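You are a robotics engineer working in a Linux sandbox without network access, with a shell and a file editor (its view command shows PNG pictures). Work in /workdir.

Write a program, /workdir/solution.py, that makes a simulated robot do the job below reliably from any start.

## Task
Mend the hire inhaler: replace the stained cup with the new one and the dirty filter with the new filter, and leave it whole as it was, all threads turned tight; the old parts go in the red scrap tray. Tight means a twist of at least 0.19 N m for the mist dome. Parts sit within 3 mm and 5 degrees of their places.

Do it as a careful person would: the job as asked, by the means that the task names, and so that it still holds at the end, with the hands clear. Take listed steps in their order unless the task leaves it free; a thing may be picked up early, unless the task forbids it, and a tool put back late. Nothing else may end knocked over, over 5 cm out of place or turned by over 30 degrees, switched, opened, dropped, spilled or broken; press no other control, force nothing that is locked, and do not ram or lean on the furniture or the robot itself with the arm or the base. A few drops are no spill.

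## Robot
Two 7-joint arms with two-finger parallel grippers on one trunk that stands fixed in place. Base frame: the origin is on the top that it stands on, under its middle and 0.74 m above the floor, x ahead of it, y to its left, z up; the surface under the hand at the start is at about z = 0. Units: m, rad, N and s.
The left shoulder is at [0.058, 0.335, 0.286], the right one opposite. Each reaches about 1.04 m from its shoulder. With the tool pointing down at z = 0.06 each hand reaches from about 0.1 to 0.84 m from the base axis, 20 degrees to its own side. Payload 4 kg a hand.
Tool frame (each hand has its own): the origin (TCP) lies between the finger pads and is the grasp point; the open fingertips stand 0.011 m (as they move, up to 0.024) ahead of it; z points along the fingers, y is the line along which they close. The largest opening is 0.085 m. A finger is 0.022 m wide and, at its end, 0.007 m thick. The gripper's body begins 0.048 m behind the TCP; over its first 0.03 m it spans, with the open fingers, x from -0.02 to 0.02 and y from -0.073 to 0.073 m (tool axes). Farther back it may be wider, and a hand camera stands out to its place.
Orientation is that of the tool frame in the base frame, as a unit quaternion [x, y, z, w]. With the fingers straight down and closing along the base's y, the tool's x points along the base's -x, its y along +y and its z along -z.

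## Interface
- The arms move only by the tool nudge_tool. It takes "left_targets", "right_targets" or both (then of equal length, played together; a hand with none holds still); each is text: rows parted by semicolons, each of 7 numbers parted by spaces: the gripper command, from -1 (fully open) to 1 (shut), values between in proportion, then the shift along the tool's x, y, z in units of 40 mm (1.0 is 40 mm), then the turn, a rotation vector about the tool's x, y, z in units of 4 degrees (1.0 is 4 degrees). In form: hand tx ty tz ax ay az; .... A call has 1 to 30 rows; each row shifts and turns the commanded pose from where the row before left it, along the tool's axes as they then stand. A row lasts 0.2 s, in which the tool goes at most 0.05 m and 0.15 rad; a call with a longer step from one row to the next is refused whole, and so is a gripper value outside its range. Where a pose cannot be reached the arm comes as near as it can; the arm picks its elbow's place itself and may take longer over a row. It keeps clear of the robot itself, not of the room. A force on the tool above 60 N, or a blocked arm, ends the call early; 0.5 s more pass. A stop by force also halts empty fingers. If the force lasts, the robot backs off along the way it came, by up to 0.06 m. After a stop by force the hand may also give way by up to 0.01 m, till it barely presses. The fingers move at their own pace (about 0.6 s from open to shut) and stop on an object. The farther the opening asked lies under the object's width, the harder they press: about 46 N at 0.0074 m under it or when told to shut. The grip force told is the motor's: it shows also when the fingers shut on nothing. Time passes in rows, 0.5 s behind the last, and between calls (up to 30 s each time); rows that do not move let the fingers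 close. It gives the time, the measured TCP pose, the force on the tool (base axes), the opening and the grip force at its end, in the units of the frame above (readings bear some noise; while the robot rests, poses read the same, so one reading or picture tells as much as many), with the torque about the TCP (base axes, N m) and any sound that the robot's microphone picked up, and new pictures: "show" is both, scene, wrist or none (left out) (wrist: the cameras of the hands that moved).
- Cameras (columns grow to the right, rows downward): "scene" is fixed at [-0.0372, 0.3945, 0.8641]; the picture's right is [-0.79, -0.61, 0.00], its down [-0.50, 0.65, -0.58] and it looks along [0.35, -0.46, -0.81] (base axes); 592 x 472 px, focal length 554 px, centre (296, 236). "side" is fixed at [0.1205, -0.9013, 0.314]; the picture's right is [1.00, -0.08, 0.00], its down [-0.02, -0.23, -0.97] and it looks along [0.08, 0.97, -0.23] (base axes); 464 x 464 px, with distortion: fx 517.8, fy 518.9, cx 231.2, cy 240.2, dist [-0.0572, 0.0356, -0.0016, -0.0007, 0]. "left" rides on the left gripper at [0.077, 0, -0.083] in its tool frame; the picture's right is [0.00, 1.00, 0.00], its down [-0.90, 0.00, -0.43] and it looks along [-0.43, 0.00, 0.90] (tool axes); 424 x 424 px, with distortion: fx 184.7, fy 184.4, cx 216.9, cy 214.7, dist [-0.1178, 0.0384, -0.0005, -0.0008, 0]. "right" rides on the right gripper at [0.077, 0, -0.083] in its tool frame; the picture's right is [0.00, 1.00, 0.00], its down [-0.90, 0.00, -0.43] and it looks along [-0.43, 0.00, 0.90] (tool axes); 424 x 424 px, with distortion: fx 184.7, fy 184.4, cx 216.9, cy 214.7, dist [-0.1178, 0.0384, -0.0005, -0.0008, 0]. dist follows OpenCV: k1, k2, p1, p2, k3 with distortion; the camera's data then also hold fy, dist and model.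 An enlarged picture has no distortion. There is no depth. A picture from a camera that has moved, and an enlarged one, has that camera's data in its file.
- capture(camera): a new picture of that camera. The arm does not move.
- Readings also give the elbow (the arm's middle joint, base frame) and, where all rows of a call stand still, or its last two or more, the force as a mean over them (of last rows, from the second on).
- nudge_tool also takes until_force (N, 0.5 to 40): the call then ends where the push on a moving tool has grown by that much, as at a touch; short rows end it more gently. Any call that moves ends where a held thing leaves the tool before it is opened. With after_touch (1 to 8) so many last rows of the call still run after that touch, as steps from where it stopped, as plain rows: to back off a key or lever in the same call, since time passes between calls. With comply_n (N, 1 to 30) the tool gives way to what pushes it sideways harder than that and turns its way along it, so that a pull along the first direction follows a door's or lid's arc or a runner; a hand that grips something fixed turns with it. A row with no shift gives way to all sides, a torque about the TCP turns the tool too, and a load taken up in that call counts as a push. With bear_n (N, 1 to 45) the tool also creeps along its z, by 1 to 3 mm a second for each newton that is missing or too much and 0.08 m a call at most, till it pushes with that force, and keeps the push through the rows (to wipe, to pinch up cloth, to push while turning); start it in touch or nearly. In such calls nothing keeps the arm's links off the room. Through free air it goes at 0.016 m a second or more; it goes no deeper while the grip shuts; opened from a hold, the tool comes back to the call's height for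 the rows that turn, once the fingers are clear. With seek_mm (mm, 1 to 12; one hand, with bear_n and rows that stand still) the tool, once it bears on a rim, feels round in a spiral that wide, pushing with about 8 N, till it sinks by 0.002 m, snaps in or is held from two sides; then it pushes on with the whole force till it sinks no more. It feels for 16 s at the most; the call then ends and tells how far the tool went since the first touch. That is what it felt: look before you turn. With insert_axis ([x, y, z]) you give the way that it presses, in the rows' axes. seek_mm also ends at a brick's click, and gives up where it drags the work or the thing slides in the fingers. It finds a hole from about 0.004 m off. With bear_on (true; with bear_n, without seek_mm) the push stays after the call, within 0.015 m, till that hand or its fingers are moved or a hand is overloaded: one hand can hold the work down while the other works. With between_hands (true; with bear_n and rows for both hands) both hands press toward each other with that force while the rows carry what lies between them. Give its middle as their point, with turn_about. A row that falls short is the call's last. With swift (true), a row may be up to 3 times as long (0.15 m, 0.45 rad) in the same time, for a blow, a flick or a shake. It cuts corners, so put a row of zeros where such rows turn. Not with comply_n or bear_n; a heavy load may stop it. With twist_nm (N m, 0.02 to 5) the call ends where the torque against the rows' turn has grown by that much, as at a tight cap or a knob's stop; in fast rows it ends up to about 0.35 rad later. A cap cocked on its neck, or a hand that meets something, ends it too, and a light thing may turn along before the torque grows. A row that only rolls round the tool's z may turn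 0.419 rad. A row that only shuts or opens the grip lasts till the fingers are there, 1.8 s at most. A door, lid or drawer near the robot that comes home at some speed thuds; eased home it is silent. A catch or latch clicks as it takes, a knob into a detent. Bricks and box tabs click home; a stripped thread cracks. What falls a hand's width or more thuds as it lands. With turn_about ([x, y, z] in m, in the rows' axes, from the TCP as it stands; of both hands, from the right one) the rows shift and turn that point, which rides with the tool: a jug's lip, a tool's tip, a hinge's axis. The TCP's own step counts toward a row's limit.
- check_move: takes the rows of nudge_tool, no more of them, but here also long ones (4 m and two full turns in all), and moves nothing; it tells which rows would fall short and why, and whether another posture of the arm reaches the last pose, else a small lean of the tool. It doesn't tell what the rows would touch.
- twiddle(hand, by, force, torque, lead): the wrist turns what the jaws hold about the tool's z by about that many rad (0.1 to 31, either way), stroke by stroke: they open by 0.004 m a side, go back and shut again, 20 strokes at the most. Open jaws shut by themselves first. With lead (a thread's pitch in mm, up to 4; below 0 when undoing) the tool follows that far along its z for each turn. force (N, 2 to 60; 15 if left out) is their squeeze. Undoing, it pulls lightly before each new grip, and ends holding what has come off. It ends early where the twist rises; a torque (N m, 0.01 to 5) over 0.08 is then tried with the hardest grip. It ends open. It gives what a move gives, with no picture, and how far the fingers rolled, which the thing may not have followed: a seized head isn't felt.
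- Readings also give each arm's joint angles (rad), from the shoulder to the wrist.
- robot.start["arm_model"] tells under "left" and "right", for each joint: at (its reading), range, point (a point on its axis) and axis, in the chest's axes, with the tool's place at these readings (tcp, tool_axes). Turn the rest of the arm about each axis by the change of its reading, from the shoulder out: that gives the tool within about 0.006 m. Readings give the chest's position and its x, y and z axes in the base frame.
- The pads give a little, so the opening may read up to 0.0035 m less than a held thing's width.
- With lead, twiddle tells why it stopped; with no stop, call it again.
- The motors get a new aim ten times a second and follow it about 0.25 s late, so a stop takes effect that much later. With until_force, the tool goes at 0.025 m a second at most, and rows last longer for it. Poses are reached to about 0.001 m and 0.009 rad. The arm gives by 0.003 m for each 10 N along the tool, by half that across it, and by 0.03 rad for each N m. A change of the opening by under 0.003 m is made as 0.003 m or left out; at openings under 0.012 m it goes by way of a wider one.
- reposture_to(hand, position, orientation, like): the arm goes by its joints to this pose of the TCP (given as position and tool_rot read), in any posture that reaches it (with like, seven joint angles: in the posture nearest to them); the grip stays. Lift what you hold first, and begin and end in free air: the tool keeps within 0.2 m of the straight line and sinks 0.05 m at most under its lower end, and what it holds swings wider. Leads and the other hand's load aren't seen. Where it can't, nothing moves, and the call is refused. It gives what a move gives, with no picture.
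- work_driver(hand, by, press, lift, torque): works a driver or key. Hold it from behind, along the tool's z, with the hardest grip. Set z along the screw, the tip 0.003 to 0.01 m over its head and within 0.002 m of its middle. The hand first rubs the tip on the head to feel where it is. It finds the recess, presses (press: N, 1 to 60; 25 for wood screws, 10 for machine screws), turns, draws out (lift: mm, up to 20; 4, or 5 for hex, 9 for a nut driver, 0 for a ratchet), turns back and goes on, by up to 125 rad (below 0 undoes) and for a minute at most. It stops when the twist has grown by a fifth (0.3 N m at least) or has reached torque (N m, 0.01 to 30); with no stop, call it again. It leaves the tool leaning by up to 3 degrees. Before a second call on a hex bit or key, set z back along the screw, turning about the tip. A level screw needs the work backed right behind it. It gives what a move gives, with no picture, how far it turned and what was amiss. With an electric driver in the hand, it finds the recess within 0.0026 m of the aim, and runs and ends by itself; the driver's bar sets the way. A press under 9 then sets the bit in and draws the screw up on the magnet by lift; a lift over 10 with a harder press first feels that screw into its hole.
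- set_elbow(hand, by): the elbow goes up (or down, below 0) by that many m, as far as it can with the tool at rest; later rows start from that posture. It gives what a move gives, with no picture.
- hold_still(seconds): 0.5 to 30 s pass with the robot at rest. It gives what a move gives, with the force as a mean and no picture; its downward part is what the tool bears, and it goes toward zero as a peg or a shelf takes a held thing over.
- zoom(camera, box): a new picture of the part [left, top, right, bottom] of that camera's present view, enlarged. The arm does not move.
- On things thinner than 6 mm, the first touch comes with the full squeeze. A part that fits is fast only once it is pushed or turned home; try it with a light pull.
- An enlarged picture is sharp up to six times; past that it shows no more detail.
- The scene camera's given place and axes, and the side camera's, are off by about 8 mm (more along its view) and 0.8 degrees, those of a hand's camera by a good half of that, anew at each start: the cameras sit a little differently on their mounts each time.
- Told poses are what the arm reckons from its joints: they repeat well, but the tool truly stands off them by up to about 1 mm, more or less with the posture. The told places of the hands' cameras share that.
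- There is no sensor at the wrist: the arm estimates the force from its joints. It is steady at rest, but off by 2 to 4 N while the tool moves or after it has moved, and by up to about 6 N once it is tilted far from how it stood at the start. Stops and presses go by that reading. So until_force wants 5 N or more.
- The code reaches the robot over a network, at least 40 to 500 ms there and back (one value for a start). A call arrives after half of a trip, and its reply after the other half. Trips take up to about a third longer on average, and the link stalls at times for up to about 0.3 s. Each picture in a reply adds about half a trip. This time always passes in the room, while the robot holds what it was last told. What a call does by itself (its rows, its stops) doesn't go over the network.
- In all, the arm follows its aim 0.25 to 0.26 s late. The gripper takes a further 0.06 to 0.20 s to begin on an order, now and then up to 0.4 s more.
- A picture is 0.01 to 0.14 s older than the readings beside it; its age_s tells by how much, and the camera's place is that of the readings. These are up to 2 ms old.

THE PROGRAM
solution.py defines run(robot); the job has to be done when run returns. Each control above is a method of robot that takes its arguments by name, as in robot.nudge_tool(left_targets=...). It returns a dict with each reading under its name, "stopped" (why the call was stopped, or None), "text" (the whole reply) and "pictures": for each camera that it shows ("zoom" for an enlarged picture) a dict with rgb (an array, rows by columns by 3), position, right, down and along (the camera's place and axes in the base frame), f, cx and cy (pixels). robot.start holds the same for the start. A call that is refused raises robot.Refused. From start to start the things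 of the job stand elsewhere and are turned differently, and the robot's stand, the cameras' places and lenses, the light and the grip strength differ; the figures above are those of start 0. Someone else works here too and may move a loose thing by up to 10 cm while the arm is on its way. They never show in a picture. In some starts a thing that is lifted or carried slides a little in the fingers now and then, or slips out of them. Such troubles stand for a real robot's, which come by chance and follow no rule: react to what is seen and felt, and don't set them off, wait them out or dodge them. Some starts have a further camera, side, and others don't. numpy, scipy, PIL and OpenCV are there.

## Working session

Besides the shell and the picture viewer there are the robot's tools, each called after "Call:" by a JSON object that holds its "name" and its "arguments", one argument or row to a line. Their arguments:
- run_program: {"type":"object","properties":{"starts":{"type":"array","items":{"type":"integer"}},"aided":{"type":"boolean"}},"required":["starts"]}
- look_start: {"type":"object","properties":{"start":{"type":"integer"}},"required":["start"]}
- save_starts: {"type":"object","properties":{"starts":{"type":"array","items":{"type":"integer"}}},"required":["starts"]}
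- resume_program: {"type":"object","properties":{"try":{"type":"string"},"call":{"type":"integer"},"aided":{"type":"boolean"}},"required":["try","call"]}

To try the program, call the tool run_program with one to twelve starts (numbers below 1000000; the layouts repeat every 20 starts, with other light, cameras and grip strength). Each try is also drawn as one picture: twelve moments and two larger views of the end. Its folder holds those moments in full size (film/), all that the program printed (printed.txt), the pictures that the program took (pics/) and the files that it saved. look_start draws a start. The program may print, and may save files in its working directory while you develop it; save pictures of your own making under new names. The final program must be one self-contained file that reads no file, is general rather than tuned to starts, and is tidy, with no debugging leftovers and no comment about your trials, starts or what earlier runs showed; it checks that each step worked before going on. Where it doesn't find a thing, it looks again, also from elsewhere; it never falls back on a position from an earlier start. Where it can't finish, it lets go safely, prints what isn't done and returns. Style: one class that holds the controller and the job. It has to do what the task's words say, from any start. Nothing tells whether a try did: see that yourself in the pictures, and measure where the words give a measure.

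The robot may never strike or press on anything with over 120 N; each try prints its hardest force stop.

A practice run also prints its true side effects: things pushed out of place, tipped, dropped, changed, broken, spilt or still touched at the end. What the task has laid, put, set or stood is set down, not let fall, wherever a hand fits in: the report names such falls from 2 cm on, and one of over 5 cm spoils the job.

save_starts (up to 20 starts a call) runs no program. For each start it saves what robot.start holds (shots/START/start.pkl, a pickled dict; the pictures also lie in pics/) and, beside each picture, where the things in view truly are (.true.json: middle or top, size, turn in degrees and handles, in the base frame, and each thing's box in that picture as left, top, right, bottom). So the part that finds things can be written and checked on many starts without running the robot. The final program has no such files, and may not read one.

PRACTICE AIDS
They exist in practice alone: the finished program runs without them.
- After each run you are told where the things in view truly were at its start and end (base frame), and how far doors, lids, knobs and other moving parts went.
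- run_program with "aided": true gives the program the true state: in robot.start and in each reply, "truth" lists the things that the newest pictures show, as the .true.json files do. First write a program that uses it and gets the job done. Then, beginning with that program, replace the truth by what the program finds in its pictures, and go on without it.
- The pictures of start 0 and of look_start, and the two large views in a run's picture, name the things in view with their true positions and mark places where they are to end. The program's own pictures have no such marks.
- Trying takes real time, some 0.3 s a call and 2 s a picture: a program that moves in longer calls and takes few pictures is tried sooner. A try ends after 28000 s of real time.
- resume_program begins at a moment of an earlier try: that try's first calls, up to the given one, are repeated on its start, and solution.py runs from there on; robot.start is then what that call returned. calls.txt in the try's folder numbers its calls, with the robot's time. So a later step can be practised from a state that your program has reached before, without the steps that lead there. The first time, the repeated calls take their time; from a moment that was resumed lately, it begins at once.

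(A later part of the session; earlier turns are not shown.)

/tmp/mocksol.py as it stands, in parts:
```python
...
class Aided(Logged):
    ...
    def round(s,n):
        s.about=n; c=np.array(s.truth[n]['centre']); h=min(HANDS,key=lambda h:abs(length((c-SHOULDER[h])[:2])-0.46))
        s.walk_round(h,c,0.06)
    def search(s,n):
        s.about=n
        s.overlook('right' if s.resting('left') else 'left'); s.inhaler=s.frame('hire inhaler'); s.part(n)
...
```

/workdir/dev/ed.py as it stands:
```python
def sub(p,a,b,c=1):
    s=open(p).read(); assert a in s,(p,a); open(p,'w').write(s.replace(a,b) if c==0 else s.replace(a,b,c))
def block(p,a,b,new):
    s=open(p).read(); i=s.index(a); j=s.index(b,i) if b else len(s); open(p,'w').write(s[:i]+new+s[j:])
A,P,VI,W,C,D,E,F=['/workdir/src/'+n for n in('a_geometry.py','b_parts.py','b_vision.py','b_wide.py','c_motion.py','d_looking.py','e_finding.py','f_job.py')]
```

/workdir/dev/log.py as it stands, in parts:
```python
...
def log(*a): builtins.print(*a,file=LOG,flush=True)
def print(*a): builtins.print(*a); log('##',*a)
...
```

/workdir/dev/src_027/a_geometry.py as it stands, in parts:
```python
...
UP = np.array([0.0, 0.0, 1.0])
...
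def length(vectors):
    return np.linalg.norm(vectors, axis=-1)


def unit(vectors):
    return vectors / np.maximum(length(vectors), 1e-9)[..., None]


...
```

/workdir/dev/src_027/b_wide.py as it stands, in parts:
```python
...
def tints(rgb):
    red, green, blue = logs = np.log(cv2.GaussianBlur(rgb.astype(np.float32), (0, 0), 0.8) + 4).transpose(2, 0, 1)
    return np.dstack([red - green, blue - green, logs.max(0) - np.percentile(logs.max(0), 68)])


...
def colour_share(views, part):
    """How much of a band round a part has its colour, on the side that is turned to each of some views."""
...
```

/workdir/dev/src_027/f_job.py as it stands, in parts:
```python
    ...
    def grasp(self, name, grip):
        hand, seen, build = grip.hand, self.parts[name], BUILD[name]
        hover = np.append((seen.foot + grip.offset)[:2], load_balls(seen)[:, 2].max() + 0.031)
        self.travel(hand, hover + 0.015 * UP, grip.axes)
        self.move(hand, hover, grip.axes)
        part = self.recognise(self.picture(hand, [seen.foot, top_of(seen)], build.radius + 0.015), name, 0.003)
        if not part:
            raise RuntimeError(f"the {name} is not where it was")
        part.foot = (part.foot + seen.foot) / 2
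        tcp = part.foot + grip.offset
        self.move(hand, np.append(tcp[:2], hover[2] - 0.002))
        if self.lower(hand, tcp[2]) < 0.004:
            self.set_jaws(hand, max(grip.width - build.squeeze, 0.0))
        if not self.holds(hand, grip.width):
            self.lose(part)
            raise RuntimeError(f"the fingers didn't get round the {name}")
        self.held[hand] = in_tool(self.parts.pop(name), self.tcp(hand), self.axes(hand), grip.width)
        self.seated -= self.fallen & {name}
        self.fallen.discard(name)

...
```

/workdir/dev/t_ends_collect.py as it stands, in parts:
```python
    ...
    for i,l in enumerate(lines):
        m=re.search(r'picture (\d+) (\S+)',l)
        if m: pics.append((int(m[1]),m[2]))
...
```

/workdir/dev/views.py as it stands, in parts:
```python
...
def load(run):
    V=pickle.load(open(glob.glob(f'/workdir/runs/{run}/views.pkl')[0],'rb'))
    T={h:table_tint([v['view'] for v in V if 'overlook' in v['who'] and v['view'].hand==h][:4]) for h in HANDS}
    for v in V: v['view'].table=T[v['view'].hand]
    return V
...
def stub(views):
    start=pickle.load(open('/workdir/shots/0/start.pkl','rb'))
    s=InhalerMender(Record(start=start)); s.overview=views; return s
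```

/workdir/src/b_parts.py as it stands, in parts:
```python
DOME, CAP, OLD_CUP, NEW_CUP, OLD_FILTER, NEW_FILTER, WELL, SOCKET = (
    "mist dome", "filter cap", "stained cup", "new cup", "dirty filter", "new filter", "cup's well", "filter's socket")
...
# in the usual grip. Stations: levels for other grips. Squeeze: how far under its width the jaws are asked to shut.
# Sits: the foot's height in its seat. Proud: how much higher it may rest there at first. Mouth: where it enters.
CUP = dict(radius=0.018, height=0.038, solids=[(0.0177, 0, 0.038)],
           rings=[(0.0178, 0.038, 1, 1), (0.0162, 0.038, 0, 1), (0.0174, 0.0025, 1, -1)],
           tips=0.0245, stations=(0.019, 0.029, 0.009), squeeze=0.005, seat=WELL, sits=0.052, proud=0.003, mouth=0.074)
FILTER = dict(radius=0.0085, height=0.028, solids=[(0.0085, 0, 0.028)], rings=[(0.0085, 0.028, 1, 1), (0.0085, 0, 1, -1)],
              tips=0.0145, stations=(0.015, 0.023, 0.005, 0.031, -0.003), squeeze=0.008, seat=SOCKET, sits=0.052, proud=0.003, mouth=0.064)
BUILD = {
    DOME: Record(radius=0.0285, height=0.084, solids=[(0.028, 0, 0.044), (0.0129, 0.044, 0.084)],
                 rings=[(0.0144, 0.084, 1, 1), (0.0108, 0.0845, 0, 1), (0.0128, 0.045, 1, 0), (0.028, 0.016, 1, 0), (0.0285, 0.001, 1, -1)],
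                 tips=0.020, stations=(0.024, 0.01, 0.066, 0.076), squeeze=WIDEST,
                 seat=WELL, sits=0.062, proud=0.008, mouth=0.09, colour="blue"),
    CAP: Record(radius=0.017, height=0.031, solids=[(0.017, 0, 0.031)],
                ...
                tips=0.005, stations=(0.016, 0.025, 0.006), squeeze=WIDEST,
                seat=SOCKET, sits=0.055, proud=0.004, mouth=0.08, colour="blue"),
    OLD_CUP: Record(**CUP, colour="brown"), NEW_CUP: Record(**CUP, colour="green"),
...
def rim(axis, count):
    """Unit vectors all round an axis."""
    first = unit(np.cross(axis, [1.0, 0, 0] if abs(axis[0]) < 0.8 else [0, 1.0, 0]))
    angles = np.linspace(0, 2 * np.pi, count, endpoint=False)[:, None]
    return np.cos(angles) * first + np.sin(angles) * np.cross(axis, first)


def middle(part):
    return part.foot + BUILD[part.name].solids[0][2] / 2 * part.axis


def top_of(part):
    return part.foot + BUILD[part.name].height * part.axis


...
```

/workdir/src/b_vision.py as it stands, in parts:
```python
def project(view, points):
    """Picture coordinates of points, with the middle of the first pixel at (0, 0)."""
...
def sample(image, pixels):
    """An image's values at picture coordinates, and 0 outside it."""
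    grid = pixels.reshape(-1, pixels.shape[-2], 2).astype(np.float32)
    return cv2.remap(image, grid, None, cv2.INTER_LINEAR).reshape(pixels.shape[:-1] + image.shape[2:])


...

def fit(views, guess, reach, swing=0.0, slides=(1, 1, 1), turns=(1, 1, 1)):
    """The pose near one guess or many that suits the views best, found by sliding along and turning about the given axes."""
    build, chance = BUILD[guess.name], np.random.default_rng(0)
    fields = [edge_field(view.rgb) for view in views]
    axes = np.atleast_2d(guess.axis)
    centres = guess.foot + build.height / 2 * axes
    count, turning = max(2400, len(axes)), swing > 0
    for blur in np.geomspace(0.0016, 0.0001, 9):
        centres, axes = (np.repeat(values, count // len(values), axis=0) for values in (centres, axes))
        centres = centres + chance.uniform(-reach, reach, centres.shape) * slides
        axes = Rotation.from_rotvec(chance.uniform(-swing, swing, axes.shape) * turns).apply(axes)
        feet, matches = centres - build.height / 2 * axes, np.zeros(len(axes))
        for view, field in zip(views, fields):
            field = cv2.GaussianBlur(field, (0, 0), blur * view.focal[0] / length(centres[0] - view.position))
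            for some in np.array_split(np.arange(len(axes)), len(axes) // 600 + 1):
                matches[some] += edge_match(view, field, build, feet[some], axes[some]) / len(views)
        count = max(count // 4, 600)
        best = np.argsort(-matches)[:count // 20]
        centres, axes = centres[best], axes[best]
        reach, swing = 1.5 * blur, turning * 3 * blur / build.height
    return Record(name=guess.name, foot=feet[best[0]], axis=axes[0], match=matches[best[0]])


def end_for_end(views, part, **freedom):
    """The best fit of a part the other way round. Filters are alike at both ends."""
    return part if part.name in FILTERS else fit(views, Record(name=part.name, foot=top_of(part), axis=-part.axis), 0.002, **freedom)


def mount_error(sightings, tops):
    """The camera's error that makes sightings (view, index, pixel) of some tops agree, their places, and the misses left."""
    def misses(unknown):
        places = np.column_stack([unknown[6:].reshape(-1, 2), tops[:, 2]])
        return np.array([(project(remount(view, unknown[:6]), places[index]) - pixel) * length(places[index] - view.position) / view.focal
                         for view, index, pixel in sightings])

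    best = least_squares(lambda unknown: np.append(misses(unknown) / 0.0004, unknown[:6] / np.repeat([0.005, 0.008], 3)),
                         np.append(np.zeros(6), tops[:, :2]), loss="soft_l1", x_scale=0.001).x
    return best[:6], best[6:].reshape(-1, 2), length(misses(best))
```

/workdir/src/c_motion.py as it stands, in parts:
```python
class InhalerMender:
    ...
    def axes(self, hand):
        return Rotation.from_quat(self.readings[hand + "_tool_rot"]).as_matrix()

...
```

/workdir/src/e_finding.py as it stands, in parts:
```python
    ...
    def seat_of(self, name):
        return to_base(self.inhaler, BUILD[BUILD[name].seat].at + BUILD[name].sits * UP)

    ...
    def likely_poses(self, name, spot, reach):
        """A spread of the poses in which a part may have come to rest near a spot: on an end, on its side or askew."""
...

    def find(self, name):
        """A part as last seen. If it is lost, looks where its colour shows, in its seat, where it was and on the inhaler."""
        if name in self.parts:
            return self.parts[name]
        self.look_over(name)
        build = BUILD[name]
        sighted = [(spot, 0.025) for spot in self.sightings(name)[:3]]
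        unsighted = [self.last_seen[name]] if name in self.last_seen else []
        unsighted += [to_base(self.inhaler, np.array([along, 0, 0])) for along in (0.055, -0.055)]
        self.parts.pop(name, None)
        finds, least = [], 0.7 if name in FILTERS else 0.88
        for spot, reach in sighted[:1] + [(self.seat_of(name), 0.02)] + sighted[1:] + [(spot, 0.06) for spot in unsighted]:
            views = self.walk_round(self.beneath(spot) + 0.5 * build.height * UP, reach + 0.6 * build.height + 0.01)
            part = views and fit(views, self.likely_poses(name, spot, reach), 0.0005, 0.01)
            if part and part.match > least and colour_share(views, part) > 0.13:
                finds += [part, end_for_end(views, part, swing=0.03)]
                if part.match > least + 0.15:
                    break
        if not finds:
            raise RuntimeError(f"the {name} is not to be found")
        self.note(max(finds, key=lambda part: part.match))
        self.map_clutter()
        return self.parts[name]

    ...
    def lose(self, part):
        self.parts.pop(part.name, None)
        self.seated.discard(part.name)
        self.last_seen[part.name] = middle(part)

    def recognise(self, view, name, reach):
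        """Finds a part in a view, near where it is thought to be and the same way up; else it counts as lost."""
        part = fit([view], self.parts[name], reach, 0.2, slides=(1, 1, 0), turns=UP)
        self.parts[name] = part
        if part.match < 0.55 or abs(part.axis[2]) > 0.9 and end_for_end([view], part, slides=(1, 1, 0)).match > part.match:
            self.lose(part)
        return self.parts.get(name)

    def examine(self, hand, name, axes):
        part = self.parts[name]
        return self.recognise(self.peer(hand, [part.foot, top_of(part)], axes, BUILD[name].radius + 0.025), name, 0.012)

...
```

View /tmp/a.png

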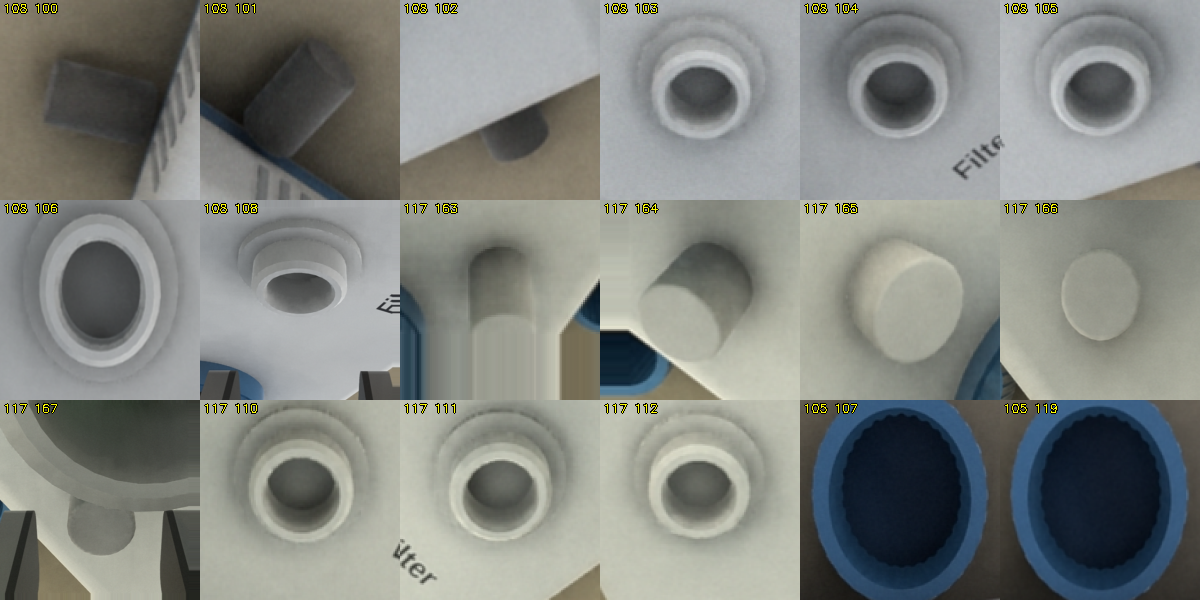

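```bash
cd /workdir; for s in 100 103; do grep -B14 'new filter slipped' runs/028_start$s/log.txt | tail -15 | grep -v picture| sed -E 's/q=\[[^]]*\]//; s/install.take_for_seat.stand_free.//; s/T=\[[^]]*\]//; s/F=\[[^]]*\]//; s/ +/ /g' | cut -c1-170 | tail -7; done; grep -E '^##|coax.*lower |coax t|FIT.*dome|stand_free.*(grasp/set_jaws|release/set_jaws|set_down/lower |travel.*left the)' runs/028_start114/log.txt | grep -A22 -m1 'coax' | sed -E 's/q=\[[^]]*\]//; s/put_dome_on.take_for_seat.stand_free.//; s/T=\[[^]]*\]//; s/ +/ /g' | cut -c1-170; grep -E 'coax|FOUND mist' runs/028_start115/log.txt | head -12 | sed -E 's/q=\[[^]]*\]//; s/put_dome_on.take_for_seat.stand_free.//; s/T=\[[^]]*\]//; s/ +/ /g' | cut -c1-170
```

```text
 FIT grasp/recognise new filter m=0.98 moved [-0.0, 0.3, 0.0] tilt 0 err ([-0.1, -0.3, -0.0], 0)
589 install/take_for_seat/grasp t=1245 l p=[ 0.1778 -0.0799 0.0572] y=-70.0 l=-0.1 o=0.0304 gf=0.0 
590 install/take_for_seat/grasp/lower t=1247 l p=[ 0.1775 -0.0794 0.0384] y=-70.0 l=-0.1 o=0.0304 gf=0.0 {'until_force': 7} 
591 install/take_for_seat/grasp/set_jaws t=1249 l p=[ 0.1779 -0.0798 0.0386] y=-70.0 l=-0.1 o=0.0132 gf=18.4 
592 install/lift/rise t=1251 l p=[ 0.1776 -0.0799 0.0503] y=-70.0 l=-0.1 o=0.0132 gf=17.5 
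594 install/insert/measure_seat/peer/travel t=1254 l p=[ 0.249 -0.021 0.1468] y=-57.4 l=-0.2 o=0.0088 gf=0.1 ['heard: thud', 'stopped in row 8 (left hand): the held thing
## Trouble: the new filter slipped out of the fingers.
 FIT grasp/recognise new filter m=0.99 moved [-0.1, -0.5, -0.0] tilt 0 err ([0.0, -0.4, -0.0], 0)
671 install/take_for_seat/grasp t=1224 r p=[0.0816 0.1806 0.0574] y=30.3 l=0.1 o=0.03 gf=0.1 
672 install/take_for_seat/grasp/lower t=1226 r p=[0.0813 0.1805 0.0384] y=30.3 l=0.1 o=0.03 gf=0.0 {'until_force': 7} 
673 install/take_for_seat/grasp/set_jaws t=1227 r p=[0.0813 0.1801 0.0386] y=30.3 l=0.1 o=0.0133 gf=16.1 
674 install/lift/rise t=1228 r p=[0.0811 0.1805 0.051 ] y=30.3 l=0.0 o=0.0133 gf=16.3 
676 install/insert/measure_seat/peer/travel t=1230 r p=[0.0798 0.1517 0.137 ] y=33.4 l=1.3 o=0.0085 gf=0.0 ['stopped in row 5 (right hand): the held thing left the tool; 
## Trouble: the new filter slipped out of the fingers.
439 aim_at/coax t=846 l p=[0.4683 0.1904 0.1124] y=-96.6 l=-0.2 F=[0.4, 0.5, -0.5] o=0.0201 gf=0.1 
440 aim_at/coax/lower t=849 l p=[0.4697 0.1902 0.0831] y=-96.6 l=-0.2 F=[-1.2, 1.9, 0.4] o=0.0201 gf=0.0 {'until_force': 6} ["stopped in row 9 (left hand): the force on t
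441 aim_at/coax t=850 l p=[0.4698 0.1902 0.0826] y=-96.5 l=-0.2 F=[-0.9, 2.4, 3.5] o=0.0201 gf=0.5 
442 aim_at/coax t=853 l p=[0.4367 0.2017 0.0811] y=-96.6 l=-0.2 F=[-1.3, 1.6, 0.7] o=0.0201 gf=0.1 {'until_force': 8} 
## Trouble: neither hand could get at the mist dome.
 FIT find/find mist dome m=1.44 moved [0.454 0.2119 0.0373] tilt 105 err ([-0.9, 0.7, -0.7], 106)
 FIT find/end_for_end mist dome m=0.40 moved [-3.6, -3.6, -4.9] tilt 76 err ([17.9, -19.8, -5.7], 106)
## FOUND mist dome (array([0.453, 0.185, 0.031]), array([-0.04, -0.96, -0.26])) true ([0.453, 0.184, 0.029], 106)
 FIT examine/recognise mist dome m=1.66 moved [-0.6, 0.1, 0.1] tilt 105 err ([0.1, -0.1, -2.2], 106)
 FIT grasp/recognise mist dome m=1.35 moved [1.5, 0.3, -0.2] tilt 105 err ([1.5, 0.3, -2.4], 106)
493 grasp/set_jaws t=973 l p=[0.4533 0.1905 0.0432] y=87.8 l=7.5 F=[0.0, 0.4, -0.4] o=0.0552 gf=43.9 
496 park/is_bare/peer/travel t=980 l p=[0.4219 0.2703 0.0954] y=-60.5 l=7.0 F=[-1.3, 0.7, 0.2] o=0.0081 gf=3.1 ['stopped in row 23 (left hand): the held thing left the to
## Trouble: the mist dome slipped out of the fingers.
 FIT find/find mist dome m=1.42 moved [0.43 0.2473 0.0375] tilt 106 err ([0.2, -1.1, -1.2], 106)
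 FIT find/end_for_end mist dome m=0.37 moved [1.5, -3.6, 1.5] tilt 63 err ([-0.2, 24.2, 3.3], 106)
## FOUND mist dome (array([0.41 , 0.265, 0.031]), array([-0.73, 0.63, -0.27])) true ([0.409, 0.266, 0.029], 106)
 FIT examine/recognise mist dome m=1.53 moved [-0.4, -0.2, -0.0] tilt 106 err ([0.8, 0.3, -2.3], 106)
 FIT grasp/recognise mist dome m=1.45 moved [0.9, -0.1, -0.0] tilt 106 err ([1.7, 0.3, -2.3], 106)
545 grasp/set_jaws t=1096 l p=[0.4127 0.2629 0.0413] y=-40.4 l=0.0 F=[0.2, 1.2, 0.9] o=0.0552 gf=43.9 
553 park/set_down/lower t=1108 l p=[0.4011 0.2617 0.0415] y=-120.1 l=-0.3 F=[-0.7, 0.5, 1.7] o=0.0552 gf=43.6 {'until_force': 6} ["stopped in row 10 (left hand): the forc
556 park/set_down/release/set_jaws t=1111 l p=[0.4014 0.2616 0.0414] y=-120.1 l=-0.1 F=[-0.8, -0.4, -0.7] o=0.0693 gf=0.0 
 FIT examine/recognise mist dome m=1.45 moved [-0.1, -0.3, -0.0] tilt 106 err ([2.1, -0.1, -1.8], 106)
 FIT grasp/recognise mist dome m=1.31 moved [-0.2, 0.2, -0.2] tilt 106 err ([2.6, 0.0, -0.5], 106)
## FOUND mist dome (array([ 0.083, -0.028, 0.031]), array([-0.78, -0.57, -0.27])) true ([0.082, -0.029, 0.029], 106)
333 aim_at/coax/travel t=564 l p=[ 0.1058 -0.0118 0.1256] y=36.1 l=30.2 F=[1.4, -0.6, 1.0] o=0.0195 gf=0.1 
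334 aim_at/coax t=565 l p=[ 0.1063 -0.0111 0.1139] y=36.7 l=30.2 F=[1.6, -0.7, -1.5] o=0.0195 gf=0.1 
335 aim_at/coax/lower t=568 l p=[ 0.1057 -0.0111 0.0832] y=36.7 l=30.2 F=[0.3, 0.9, -0.1] o=0.0195 gf=0.1 {'until_force': 6} ["stopped in row 9 (left hand): the force on 
336 aim_at/coax t=569 l p=[ 0.1062 -0.011 0.0828] y=36.7 l=30.2 F=[1.0, 1.4, 2.4] o=0.0195 gf=0.5 
337 aim_at/coax t=572 l p=[ 0.14 -0.0178 0.0816] y=36.7 l=30.2 F=[0.4, 0.4, -1.1] o=0.0195 gf=0.1 {'until_force': 8} 
338 aim_at/coax/rise t=574 l p=[ 0.1406 -0.0177 0.1123] y=36.7 l=30.1 F=[1.4, 0.8, -1.2] o=0.0195 gf=0.0 
## FOUND mist dome (array([ 0.083, -0.033, 0.031]), array([-0.79, -0.55, -0.28])) true ([0.081, -0.034, 0.029], 106)
382 aim_at/coax/travel t=662 l p=[ 0.1057 -0.0168 0.1238] y=34.8 l=30.1 F=[0.1, -0.6, 0.4] o=0.0205 gf=0.0 
383 aim_at/coax t=663 l p=[ 0.1063 -0.0176 0.1139] y=34.8 l=30.0 F=[-0.4, -0.6, 0.6] o=0.0205 gf=0.0 
384 aim_at/coax/lower t=666 l p=[ 0.1061 -0.0176 0.083 ] y=34.8 l=30.0 F=[0.6, 0.7, -0.5] o=0.0205 gf=0.1 {'until_force': 6} ["stopped in row 9 (left hand): the force on 
385 aim_at/coax t=667 l p=[ 0.1065 -0.0175 0.0827] y=34.8 l=30.0 F=[1.3, 1.2, 1.5] o=0.0205 gf=0.1 
```

```bash
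cd /workdir; cat runs/028_*/log.txt | grep -B1 'recognise/end_for_end' | grep -v '^--' | paste - - | sed -E 's/ +FIT (\S+) (.*) m=([0-9.]+) moved.*tilt ([0-9]+) err.*FIT.* m=([-0-9.]+).*/\1|\2|\3|\4|\5/' | awk -F'|' '{k=$1" "$2" "($4>90); d=$3-$5; n[k]++; if(!(k in lo)||d<lo[k])lo[k]=d; if(!(k in m)||$3<m[k])m[k]=$3} END{for(k in n) print k,n[k],"minmargin",lo[k],"minmatch",m[k]}' | sort; grep -B8 'not where it was set' runs/028_start116/log.txt | sed -E 's/q=\[[^]]*\]//; s/T=\[[^]]*\]//; s/ +/ /g' | cut -c1-170;  grep  'FOUND stained' runs/028_start116/log.txt
```

```text
examine/recognise filter cap 0 29 minmargin 0.82 minmatch 1.81
examine/recognise filter cap 1 10 minmargin -0.03 minmatch 1.60
examine/recognise mist dome 0 34 minmargin 1.13 minmatch 1.68
examine/recognise new cup 0 30 minmargin 0.02 minmatch 1.55
examine/recognise new cup 1 1 minmargin 0.54 minmatch 1.61
examine/recognise stained cup 0 36 minmargin 0.12 minmatch 1.68
examine/recognise stained cup 1 5 minmargin -0.21 minmatch 1.65
grasp/recognise filter cap 0 21 minmargin 0.3 minmatch 1.22
grasp/recognise filter cap 1 1 minmargin 0.14 minmatch 1.46
grasp/recognise mist dome 0 23 minmargin 0.83 minmatch 1.29
grasp/recognise new cup 0 18 minmargin 0.04 minmatch 1.19
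grasp/recognise new cup 1 1 minmargin 0.52 minmatch 1.53
grasp/recognise stained cup 0 19 minmargin 0.07 minmatch 1.23
grasp/recognise stained cup 1 2 minmargin 0.43 minmatch 1.15
244 scrap/set_down/lower/gives_way t=527 r p=[ 0.2905 -0.3027 0.0388] y=-39.9 l=15.2 F=[3.1, 1.2, 9.2] o=0.0343 gf=19.6 
245 scrap/set_down/lower/ease t=528 r p=[ 0.2905 -0.3027 0.0388] y=-39.9 l=15.2 F=[3.8, 1.4, 0.1] o=0.0343 gf=20.2 
246 scrap/set_down/release/set_jaws t=530 r p=[ 0.2906 -0.3027 0.0388] y=-39.9 l=15.2 F=[4.1, 1.2, -0.2] o=0.0487 gf=0.1 
247 scrap/set_down/release/rise t=532 r p=[ 0.2898 -0.3026 0.0842] y=-39.9 l=15.2 F=[5.2, 0.6, 0.9] o=0.0487 gf=0.0 
249 scrap/examine/peer/travel t=534 r p=[ 0.2192 -0.2436 0.1112] y=-39.8 l=15.0 F=[2.4, 1.1, 0.4] o=0.0487 gf=0.1 
250 picture 58 scrap/examine/peer
 FIT examine/recognise stained cup m=1.65 moved [1.2, -0.7, -0.3] tilt 180 err ([1.0, -0.2, -0.3], 0)
 FIT recognise/end_for_end stained cup m=1.86 moved [-0.7, 0.5, 0.2] tilt 0 err ([0.3, 0.3, -0.1], 0)
## Trouble: the stained cup is not where it was set down.
## FOUND stained cup (array([ 0.408, -0.076,  0.097]), array([-0., -0., -1.])) true ([0.408, -0.075, 0.093], 0)
## FOUND stained cup (array([ 0.288, -0.301,  0.023]), array([0., 0., 1.])) true ([0.288, -0.3, 0.023], 0)
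```

```bash
cd /workdir/dev; python3 - <<'EOF'
from ed import *
block(VI,'def end_for_end','def mount_error','''def end_for_end(views, part):
    """The best fit of a part the other way round."""
    return fit(views, Record(name=part.name, foot=top_of(part), axis=-part.axis), 0.002, 0.03)


''')
sub(VI,"def fit(views, guess, reach, swing=0.0, slides=(1, 1, 1), turns=(1, 1, 1)):","def fit(views, guess, reach, swing=0.0, slides=(1, 1, 1), turns=(1, 1, 1), barred=lambda centres, axes: np.zeros(len(axes))):")
sub(VI,"centres - build.height / 2 * axes, np.zeros(len(axes))","centres - build.height / 2 * axes, -1.0 * barred(centres, axes)")
open(W,'a').write('''

def right_way_round(view, part):
    """From -0.5 to 0.5: whether the end of a part that faces the camera shows a dark bore just if it should."""
    build, facing = BUILD[part.name], unit(view.position - middle(part)) @ part.axis
    radii = np.append(np.linspace(0.003, 0.012, 6), build.radius - 0.0013)[:, None, None]
    light = sample(tints(view.rgb)[..., 2], project(view, (top_of(part) if facing > 0 else part.foot) + radii * rim(part.axis, 24)))
    hollow = np.clip((np.median(light[-1]) - np.median(light[:-1])) / 0.22 - 1, -1, 1)
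    return hollow * build.bore * (facing - np.clip(facing, -0.5, 0.5))
''')
sub(P,"# Sits: the foot's height in its seat. Proud: how much higher it may rest there at first. Mouth: where it enters.","# Sits: the foot's height in its seat. Proud: how much higher it may rest there at first. Mouth: where it enters.\n# Bore: 1 or -1 if nothing but the opening at its top or its foot tells the ends apart.")
sub(P,"proud=0.003, mouth=0.074)","proud=0.003, mouth=0.074, bore=1)")
sub(P,"tips=0.0145, stations=(0.015, 0.023, 0.005, 0.031, -0.003), squeeze=0.008, seat=SOCKET, sits=0.052, proud=0.003, mouth=0.064)","tips=0.0145, stations=(0.015, 0.023, 0.005, 0.031, -0.003), squeeze=0.008,\n              seat=SOCKET, sits=0.052, proud=0.003, mouth=0.064, bore=0)")
sub(P,'mouth=0.09, colour','mouth=0.09, bore=0, colour')
sub(P,'mouth=0.08, colour','mouth=0.08, bore=-1, colour')
sub(E,"finds += [part, end_for_end(views, part, swing=0.03)]","finds.append(max(part, end_for_end(views, part), key=lambda pose: pose.match + sum(right_way_round(view, pose) for view in views)))")
sub(E,"fit(views, self.likely_poses(name, spot, reach), 0.0005, 0.01)","fit(views, self.likely_poses(name, spot, reach), 0.0005, 0.01, barred=self.through_socket)")
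sub(E,"    def find(self, name):",'''    def through_socket(self, centres, axes):
        """Which of some poses would put a part through the wall of the filter's socket."""
        off = centres - self.seat_of(NEW_FILTER)
        return (length(off[:, :2]) < 0.016) & (off[:, 2] < 0.02) & ((abs(axes[:, 2]) < 0.99) | (length(off - 0.014 * UP) > 0.003))

    def find(self, name):''')
block(E,"    def recognise(","    def examine(",'''    def recognise(self, view, name, reach, least=0.55):
        """Finds a part in a view, near where it is thought to be and the same way up; else it counts as lost."""
        part = fit([view], self.parts[name], reach, 0.2, slides=(1, 1, 0), turns=UP)
        self.parts[name] = part
        if part.match < least or right_way_round(view, part) < -0.1:
            self.lose(part)
        return self.parts.get(name)

''')
sub(F,"name, 0.003)\n        if not part:","name, 0.003, 0.38)\n        if not part:")
EOF
cat > t_sock.py <<'EOF'
from views import *
import re
for f in sorted(glob.glob('/workdir/runs/02[68]_*/log.txt'))[int(sys.argv[1])::2]:
    run=f.split('/')[-2]; V=None; pics=[]; n=0
    for l in open(f):
        m=re.search(r'picture (\d+) (\S+)',l)
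        if m and 'walk_round' in m[2]: pics.append(int(m[1]))
        m=re.match(r'   FIT find/find (\w+ filter) m=(\S+) moved \[([^]]*)\] tilt (\d+)',l)
        if m and n<3:
            if V is None: V=pickle.load(open(f.replace('log.txt','views.pkl'),'rb'))
            v=V[pics[-1]]; s=stub(None); s.inhaler,s.tray=v['inhaler'],v['tray']; name=m[1]
            foot=np.array(m[3].split(),float)
            if length((foot-s.seat_of(name))[:2])<0.02:
                views=[V[k]['view'] for k in pics]; spot=v['points']; n+=1
                reach=0.02 if length((spot-s.seat_of(name))[:2])<0.002 else 0.06
                p=fit(views,s.likely_poses(name,spot,reach),0.0005,0.01,barred=s.through_socket); q=end_for_end(views,p)
                t=v['truth'].get(name)
                print(run[1:3],run[-3:],name[:3],reach,'was',m[2],m[4],'now %.2f %.2f'%(p.match,q.match),(middle(p)-s.seat_of(name))*1e3,'az %.2f share %.2f'%(p.axis[2],colour_share(views,p)),'true' if t and length(middle(p)-t['centre'])<0.005 else 'FALSE',flush=True)
        if l.startswith('   FIT'): pics=[]
    del V
EOF
(OMP_NUM_THREADS=1 python3 t_sock.py 0 > /tmp/o0 2>&1 &  OMP_NUM_THREADS=1 python3 t_sock.py 1 > /tmp/o1 2>&1; wait); cat /tmp/o0 /tmp/o1
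```

```text
26 100 new 0.02 was 0.71 26 now 0.70 0.70 [-5.09 -1.92 20.81] az 0.90 share 0.40 FALSE
26 100 new 0.06 was 0.90 152 now 0.85 0.89 [ 1.34  3.16 20.47] az 0.90 share 0.42 FALSE
26 100 new 0.02 was 0.68 26 now 0.70 0.70 [-4.98 -1.88 20.91] az 0.90 share 0.40 FALSE
26 103 dir 0.02 was 1.35 49 now 1.30 1.35 [-1.47  5.13 20.03] az 0.66 share 0.94 true
28 100 new 0.02 was 0.68 153 now 0.69 0.69 [ 1.27  3.67 20.83] az -0.91 share 0.06 FALSE
28 116 new 0.02 was 0.69 154 now 0.70 0.70 [ 3.77  2.06 20.91] az 0.90 share 0.43 FALSE
26 101 dir 0.02 was 1.22 180 now 1.22 1.22 [ 0.7  -0.46 13.67] az 1.00 share 0.93 true
26 106 new 0.02 was 0.67 152 now 0.69 0.69 [ 2.77 -3.93 21.07] az 0.90 share 0.45 FALSE
28 101 dir 0.02 was 1.36 127 now 1.27 1.36 [ 1.6   4.47 20.02] az -0.58 share 0.75 FALSE
28 101 new 0.02 was 0.69 155 now 0.72 0.73 [-5.01 -1.16 20.76] az 0.91 share 0.35 FALSE
28 108 dir 0.02 was 0.67 29 now 0.71 0.71 [ 2.62 -2.4  20.5 ] az 0.89 share 0.39 FALSE
28 108 dir 0.06 was 0.85 29 now 0.89 0.89 [ 2.46 -2.4  22.45] az 0.87 share 0.10 FALSE
28 108 dir 0.02 was 0.68 153 now 0.70 0.70 [ 2.52 -2.8  20.54] az -0.89 share 0.78 FALSE
28 117 new 0.02 was 0.74 24 now 0.75 0.75 [ 2.23  3.75 20.48] az -0.92 share 0.07 FALSE
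28 117 new 0.06 was 0.91 154 now 0.91 0.91 [-45.35  56.83  13.95] az 1.00 share 0.60 true
28 117 new 0.02 was 0.72 23 now 0.71 0.72 [ 1.99  3.4  20.83] az -0.92 share 0.02 FALSE
```

```bash
cd /workdir/dev; python3 - <<'EOF'
from ed import *
block(VI,'def end_for_end','def mount_error','''def end_for_end(views, part, decoy):
    """The best fit of a part the other way round."""
    return fit(views, Record(name=part.name, foot=top_of(part), axis=-part.axis), 0.002, 0.03, decoy=decoy)


''')
sub(VI,"barred=lambda centres, axes: np.zeros(len(axes))):","decoy=np.inf):")
sub(VI,'''found by sliding along and turning about the given axes."""''','''found by sliding along and turning about the given axes.

    Poses count for less over the decoy, a place where the rings of something else could pass for the thing's own.
    """''')
sub(VI,"-1.0 * barred(centres, axes)","-0.25 * (length((centres - decoy)[:, :2]) < 0.025)")
block(E,"    def through_socket","    def find(self, name):","")
sub(E,"barred=self.through_socket","decoy=seat")
sub(E,"end_for_end(views, part), key","end_for_end(views, part, seat), key")
sub(E,"""        build = BUILD[name]
        sighted""","""        build, seat = BUILD[name], self.seat_of(name)
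        sighted""")
sub(E,"[(self.seat_of(name), 0.02)]","[(seat, 0.02)]")
sub(E,"""                finds.append(max(part, end_for_end(views, part, seat), key=lambda pose: pose.match + sum(right_way_round(view, pose) for view in views)))""","""                finds.append(max(part, end_for_end(views, part, seat),
                                 key=lambda pose: pose.match + sum(right_way_round(view, pose) for view in views)))""")
sub('/workdir/dev/t_sock.py',"barred=s.through_socket); q=end_for_end(views,p)","decoy=s.seat_of(name)); q=end_for_end(views,p,s.seat_of(name))")
EOF
(OMP_NUM_THREADS=1 python3 t_sock.py 0 > /tmp/o0 2>&1 &  OMP_NUM_THREADS=1 python3 t_sock.py 1 > /tmp/o1 2>&1; wait); cat /tmp/o0 /tmp/o1 | cut -c1-90
cat > t_way.py <<'EOF'
from views import *
import re,collections
S=collections.defaultdict(list)
for f in sorted(glob.glob('/workdir/runs/028_*/views.pkl')):
    V=pickle.load(open(f,'rb')); k=None
    for l in open(f.replace('views.pkl','log.txt')):
        m=re.search(r'picture (\d+) ',l)
        if m: k=int(m[1])
        m=re.match(r'   FIT (\w+)/recognise (filter cap|new cup|stained cup) m=(\S+)',l)
        if m and float(m[3])>0.55 and m[2] in V[k]['fresh']:
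            v=V[k]; p=fit([v['view']],v['parts'][m[2]],0.012 if m[1]=='examine' else 0.003,0.2,slides=(1,1,0),turns=UP); t=v['truth'][m[2]]['tilt']
            S[m[2],m[1],'lying' if 60<t<120 else (t>90)==(p.axis[2]<0)].append(right_way_round(v['view'],p))
for k,v in sorted(S.items(),key=str): print(k,len(v),np.percentile(v,[0,10,50,100]))
EOF
OMP_NUM_THREADS=1 python3 t_way.py
```

```text
26 100 new 0.02 was 0.71 26 now 0.46 0.49 [-0.64 -0.81 11.78] az 0.89 share 0.06 FALSE
26 100 new 0.06 was 0.90 152 now 0.65 0.66 [-0.22 -0.71 12.07] az 0.89 share 0.09 FALSE
26 100 new 0.02 was 0.68 26 now 0.43 0.43 [ 0.71 -2.52 14.77] az 0.90 share 0.19 FALSE
26 103 dir 0.02 was 1.35 49 now 1.10 1.10 [-1.53  5.17 19.68] az -0.65 share 0.92 true
28 100 new 0.02 was 0.68 153 now 0.43 0.43 [ 0.03 -0.38 12.93] az -0.88 share 0.51 FALSE
28 116 new 0.02 was 0.69 154 now 0.45 0.45 [ 3.63  2.11 20.74] az 0.90 share 0.42 FALSE
26 101 dir 0.02 was 1.22 180 now 0.97 0.97 [ 0.69 -0.53 13.57] az -1.00 share 0.29 true
26 106 new 0.02 was 0.67 152 now 0.41 0.42 [ 0.8   0.24 12.71] az -0.88 share 0.48 FALSE
28 101 dir 0.02 was 1.36 127 now 1.11 1.11 [ 1.72  4.41 19.4 ] az -0.59 share 0.76 FALSE
28 101 new 0.02 was 0.69 155 now 0.44 0.47 [ 0.22 -1.59 14.78] az -0.90 share 0.30 FALSE
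28 108 dir 0.02 was 0.67 29 now 0.42 0.42 [-0.87 -0.09 12.89] az -0.87 share 0.42 FALSE
28 108 dir 0.06 was 0.85 29 now 0.80 0.80 [ 20.76 -58.4  -41.28] az -0.08 share 0.64 true
28 108 dir 0.02 was 0.68 153 now 0.44 0.45 [ 2.55 -2.07 20.01] az -0.88 share 0.75 FALSE
28 117 new 0.02 was 0.74 24 now 0.49 0.49 [ 2.27  3.75 20.54] az -0.92 share 0.06 FALSE
28 117 new 0.06 was 0.91 154 now 0.91 0.91 [-45.42  56.85  13.76] az 1.00 share 0.60 true
28 117 new 0.02 was 0.72 23 now 0.45 0.49 [-0.73  0.22 11.27] az -0.91 share 0.50 FALSE
('filter cap', 'examine', 'lying') 1 [0. 0. 0. 0.]
('filter cap', 'examine', np.True_) 29 [0.5 0.5 0.5 0.5]
('filter cap', 'grasp', 'lying') 1 [0.36 0.36 0.36 0.36]
('filter cap', 'grasp', np.True_) 21 [0.19 0.2  0.24 0.37]
('new cup', 'examine', 'lying') 4 [0.   0.   0.   0.01]
('new cup', 'examine', np.True_) 26 [0.36 0.49 0.5  0.5 ]
('new cup', 'grasp', 'lying') 3 [0.   0.01 0.04 0.39]
('new cup', 'grasp', np.True_) 16 [0.22 0.3  0.37 0.38]
('stained cup', 'examine', np.False_) 2 [-0.5 -0.5 -0.5 -0.5]
('stained cup', 'examine', np.True_) 38 [0.42 0.5  0.5  0.5 ]
('stained cup', 'grasp', np.False_) 1 [-0.25 -0.25 -0.25 -0.25]
('stained cup', 'grasp', np.True_) 19 [0.3  0.35 0.37 0.38]
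```

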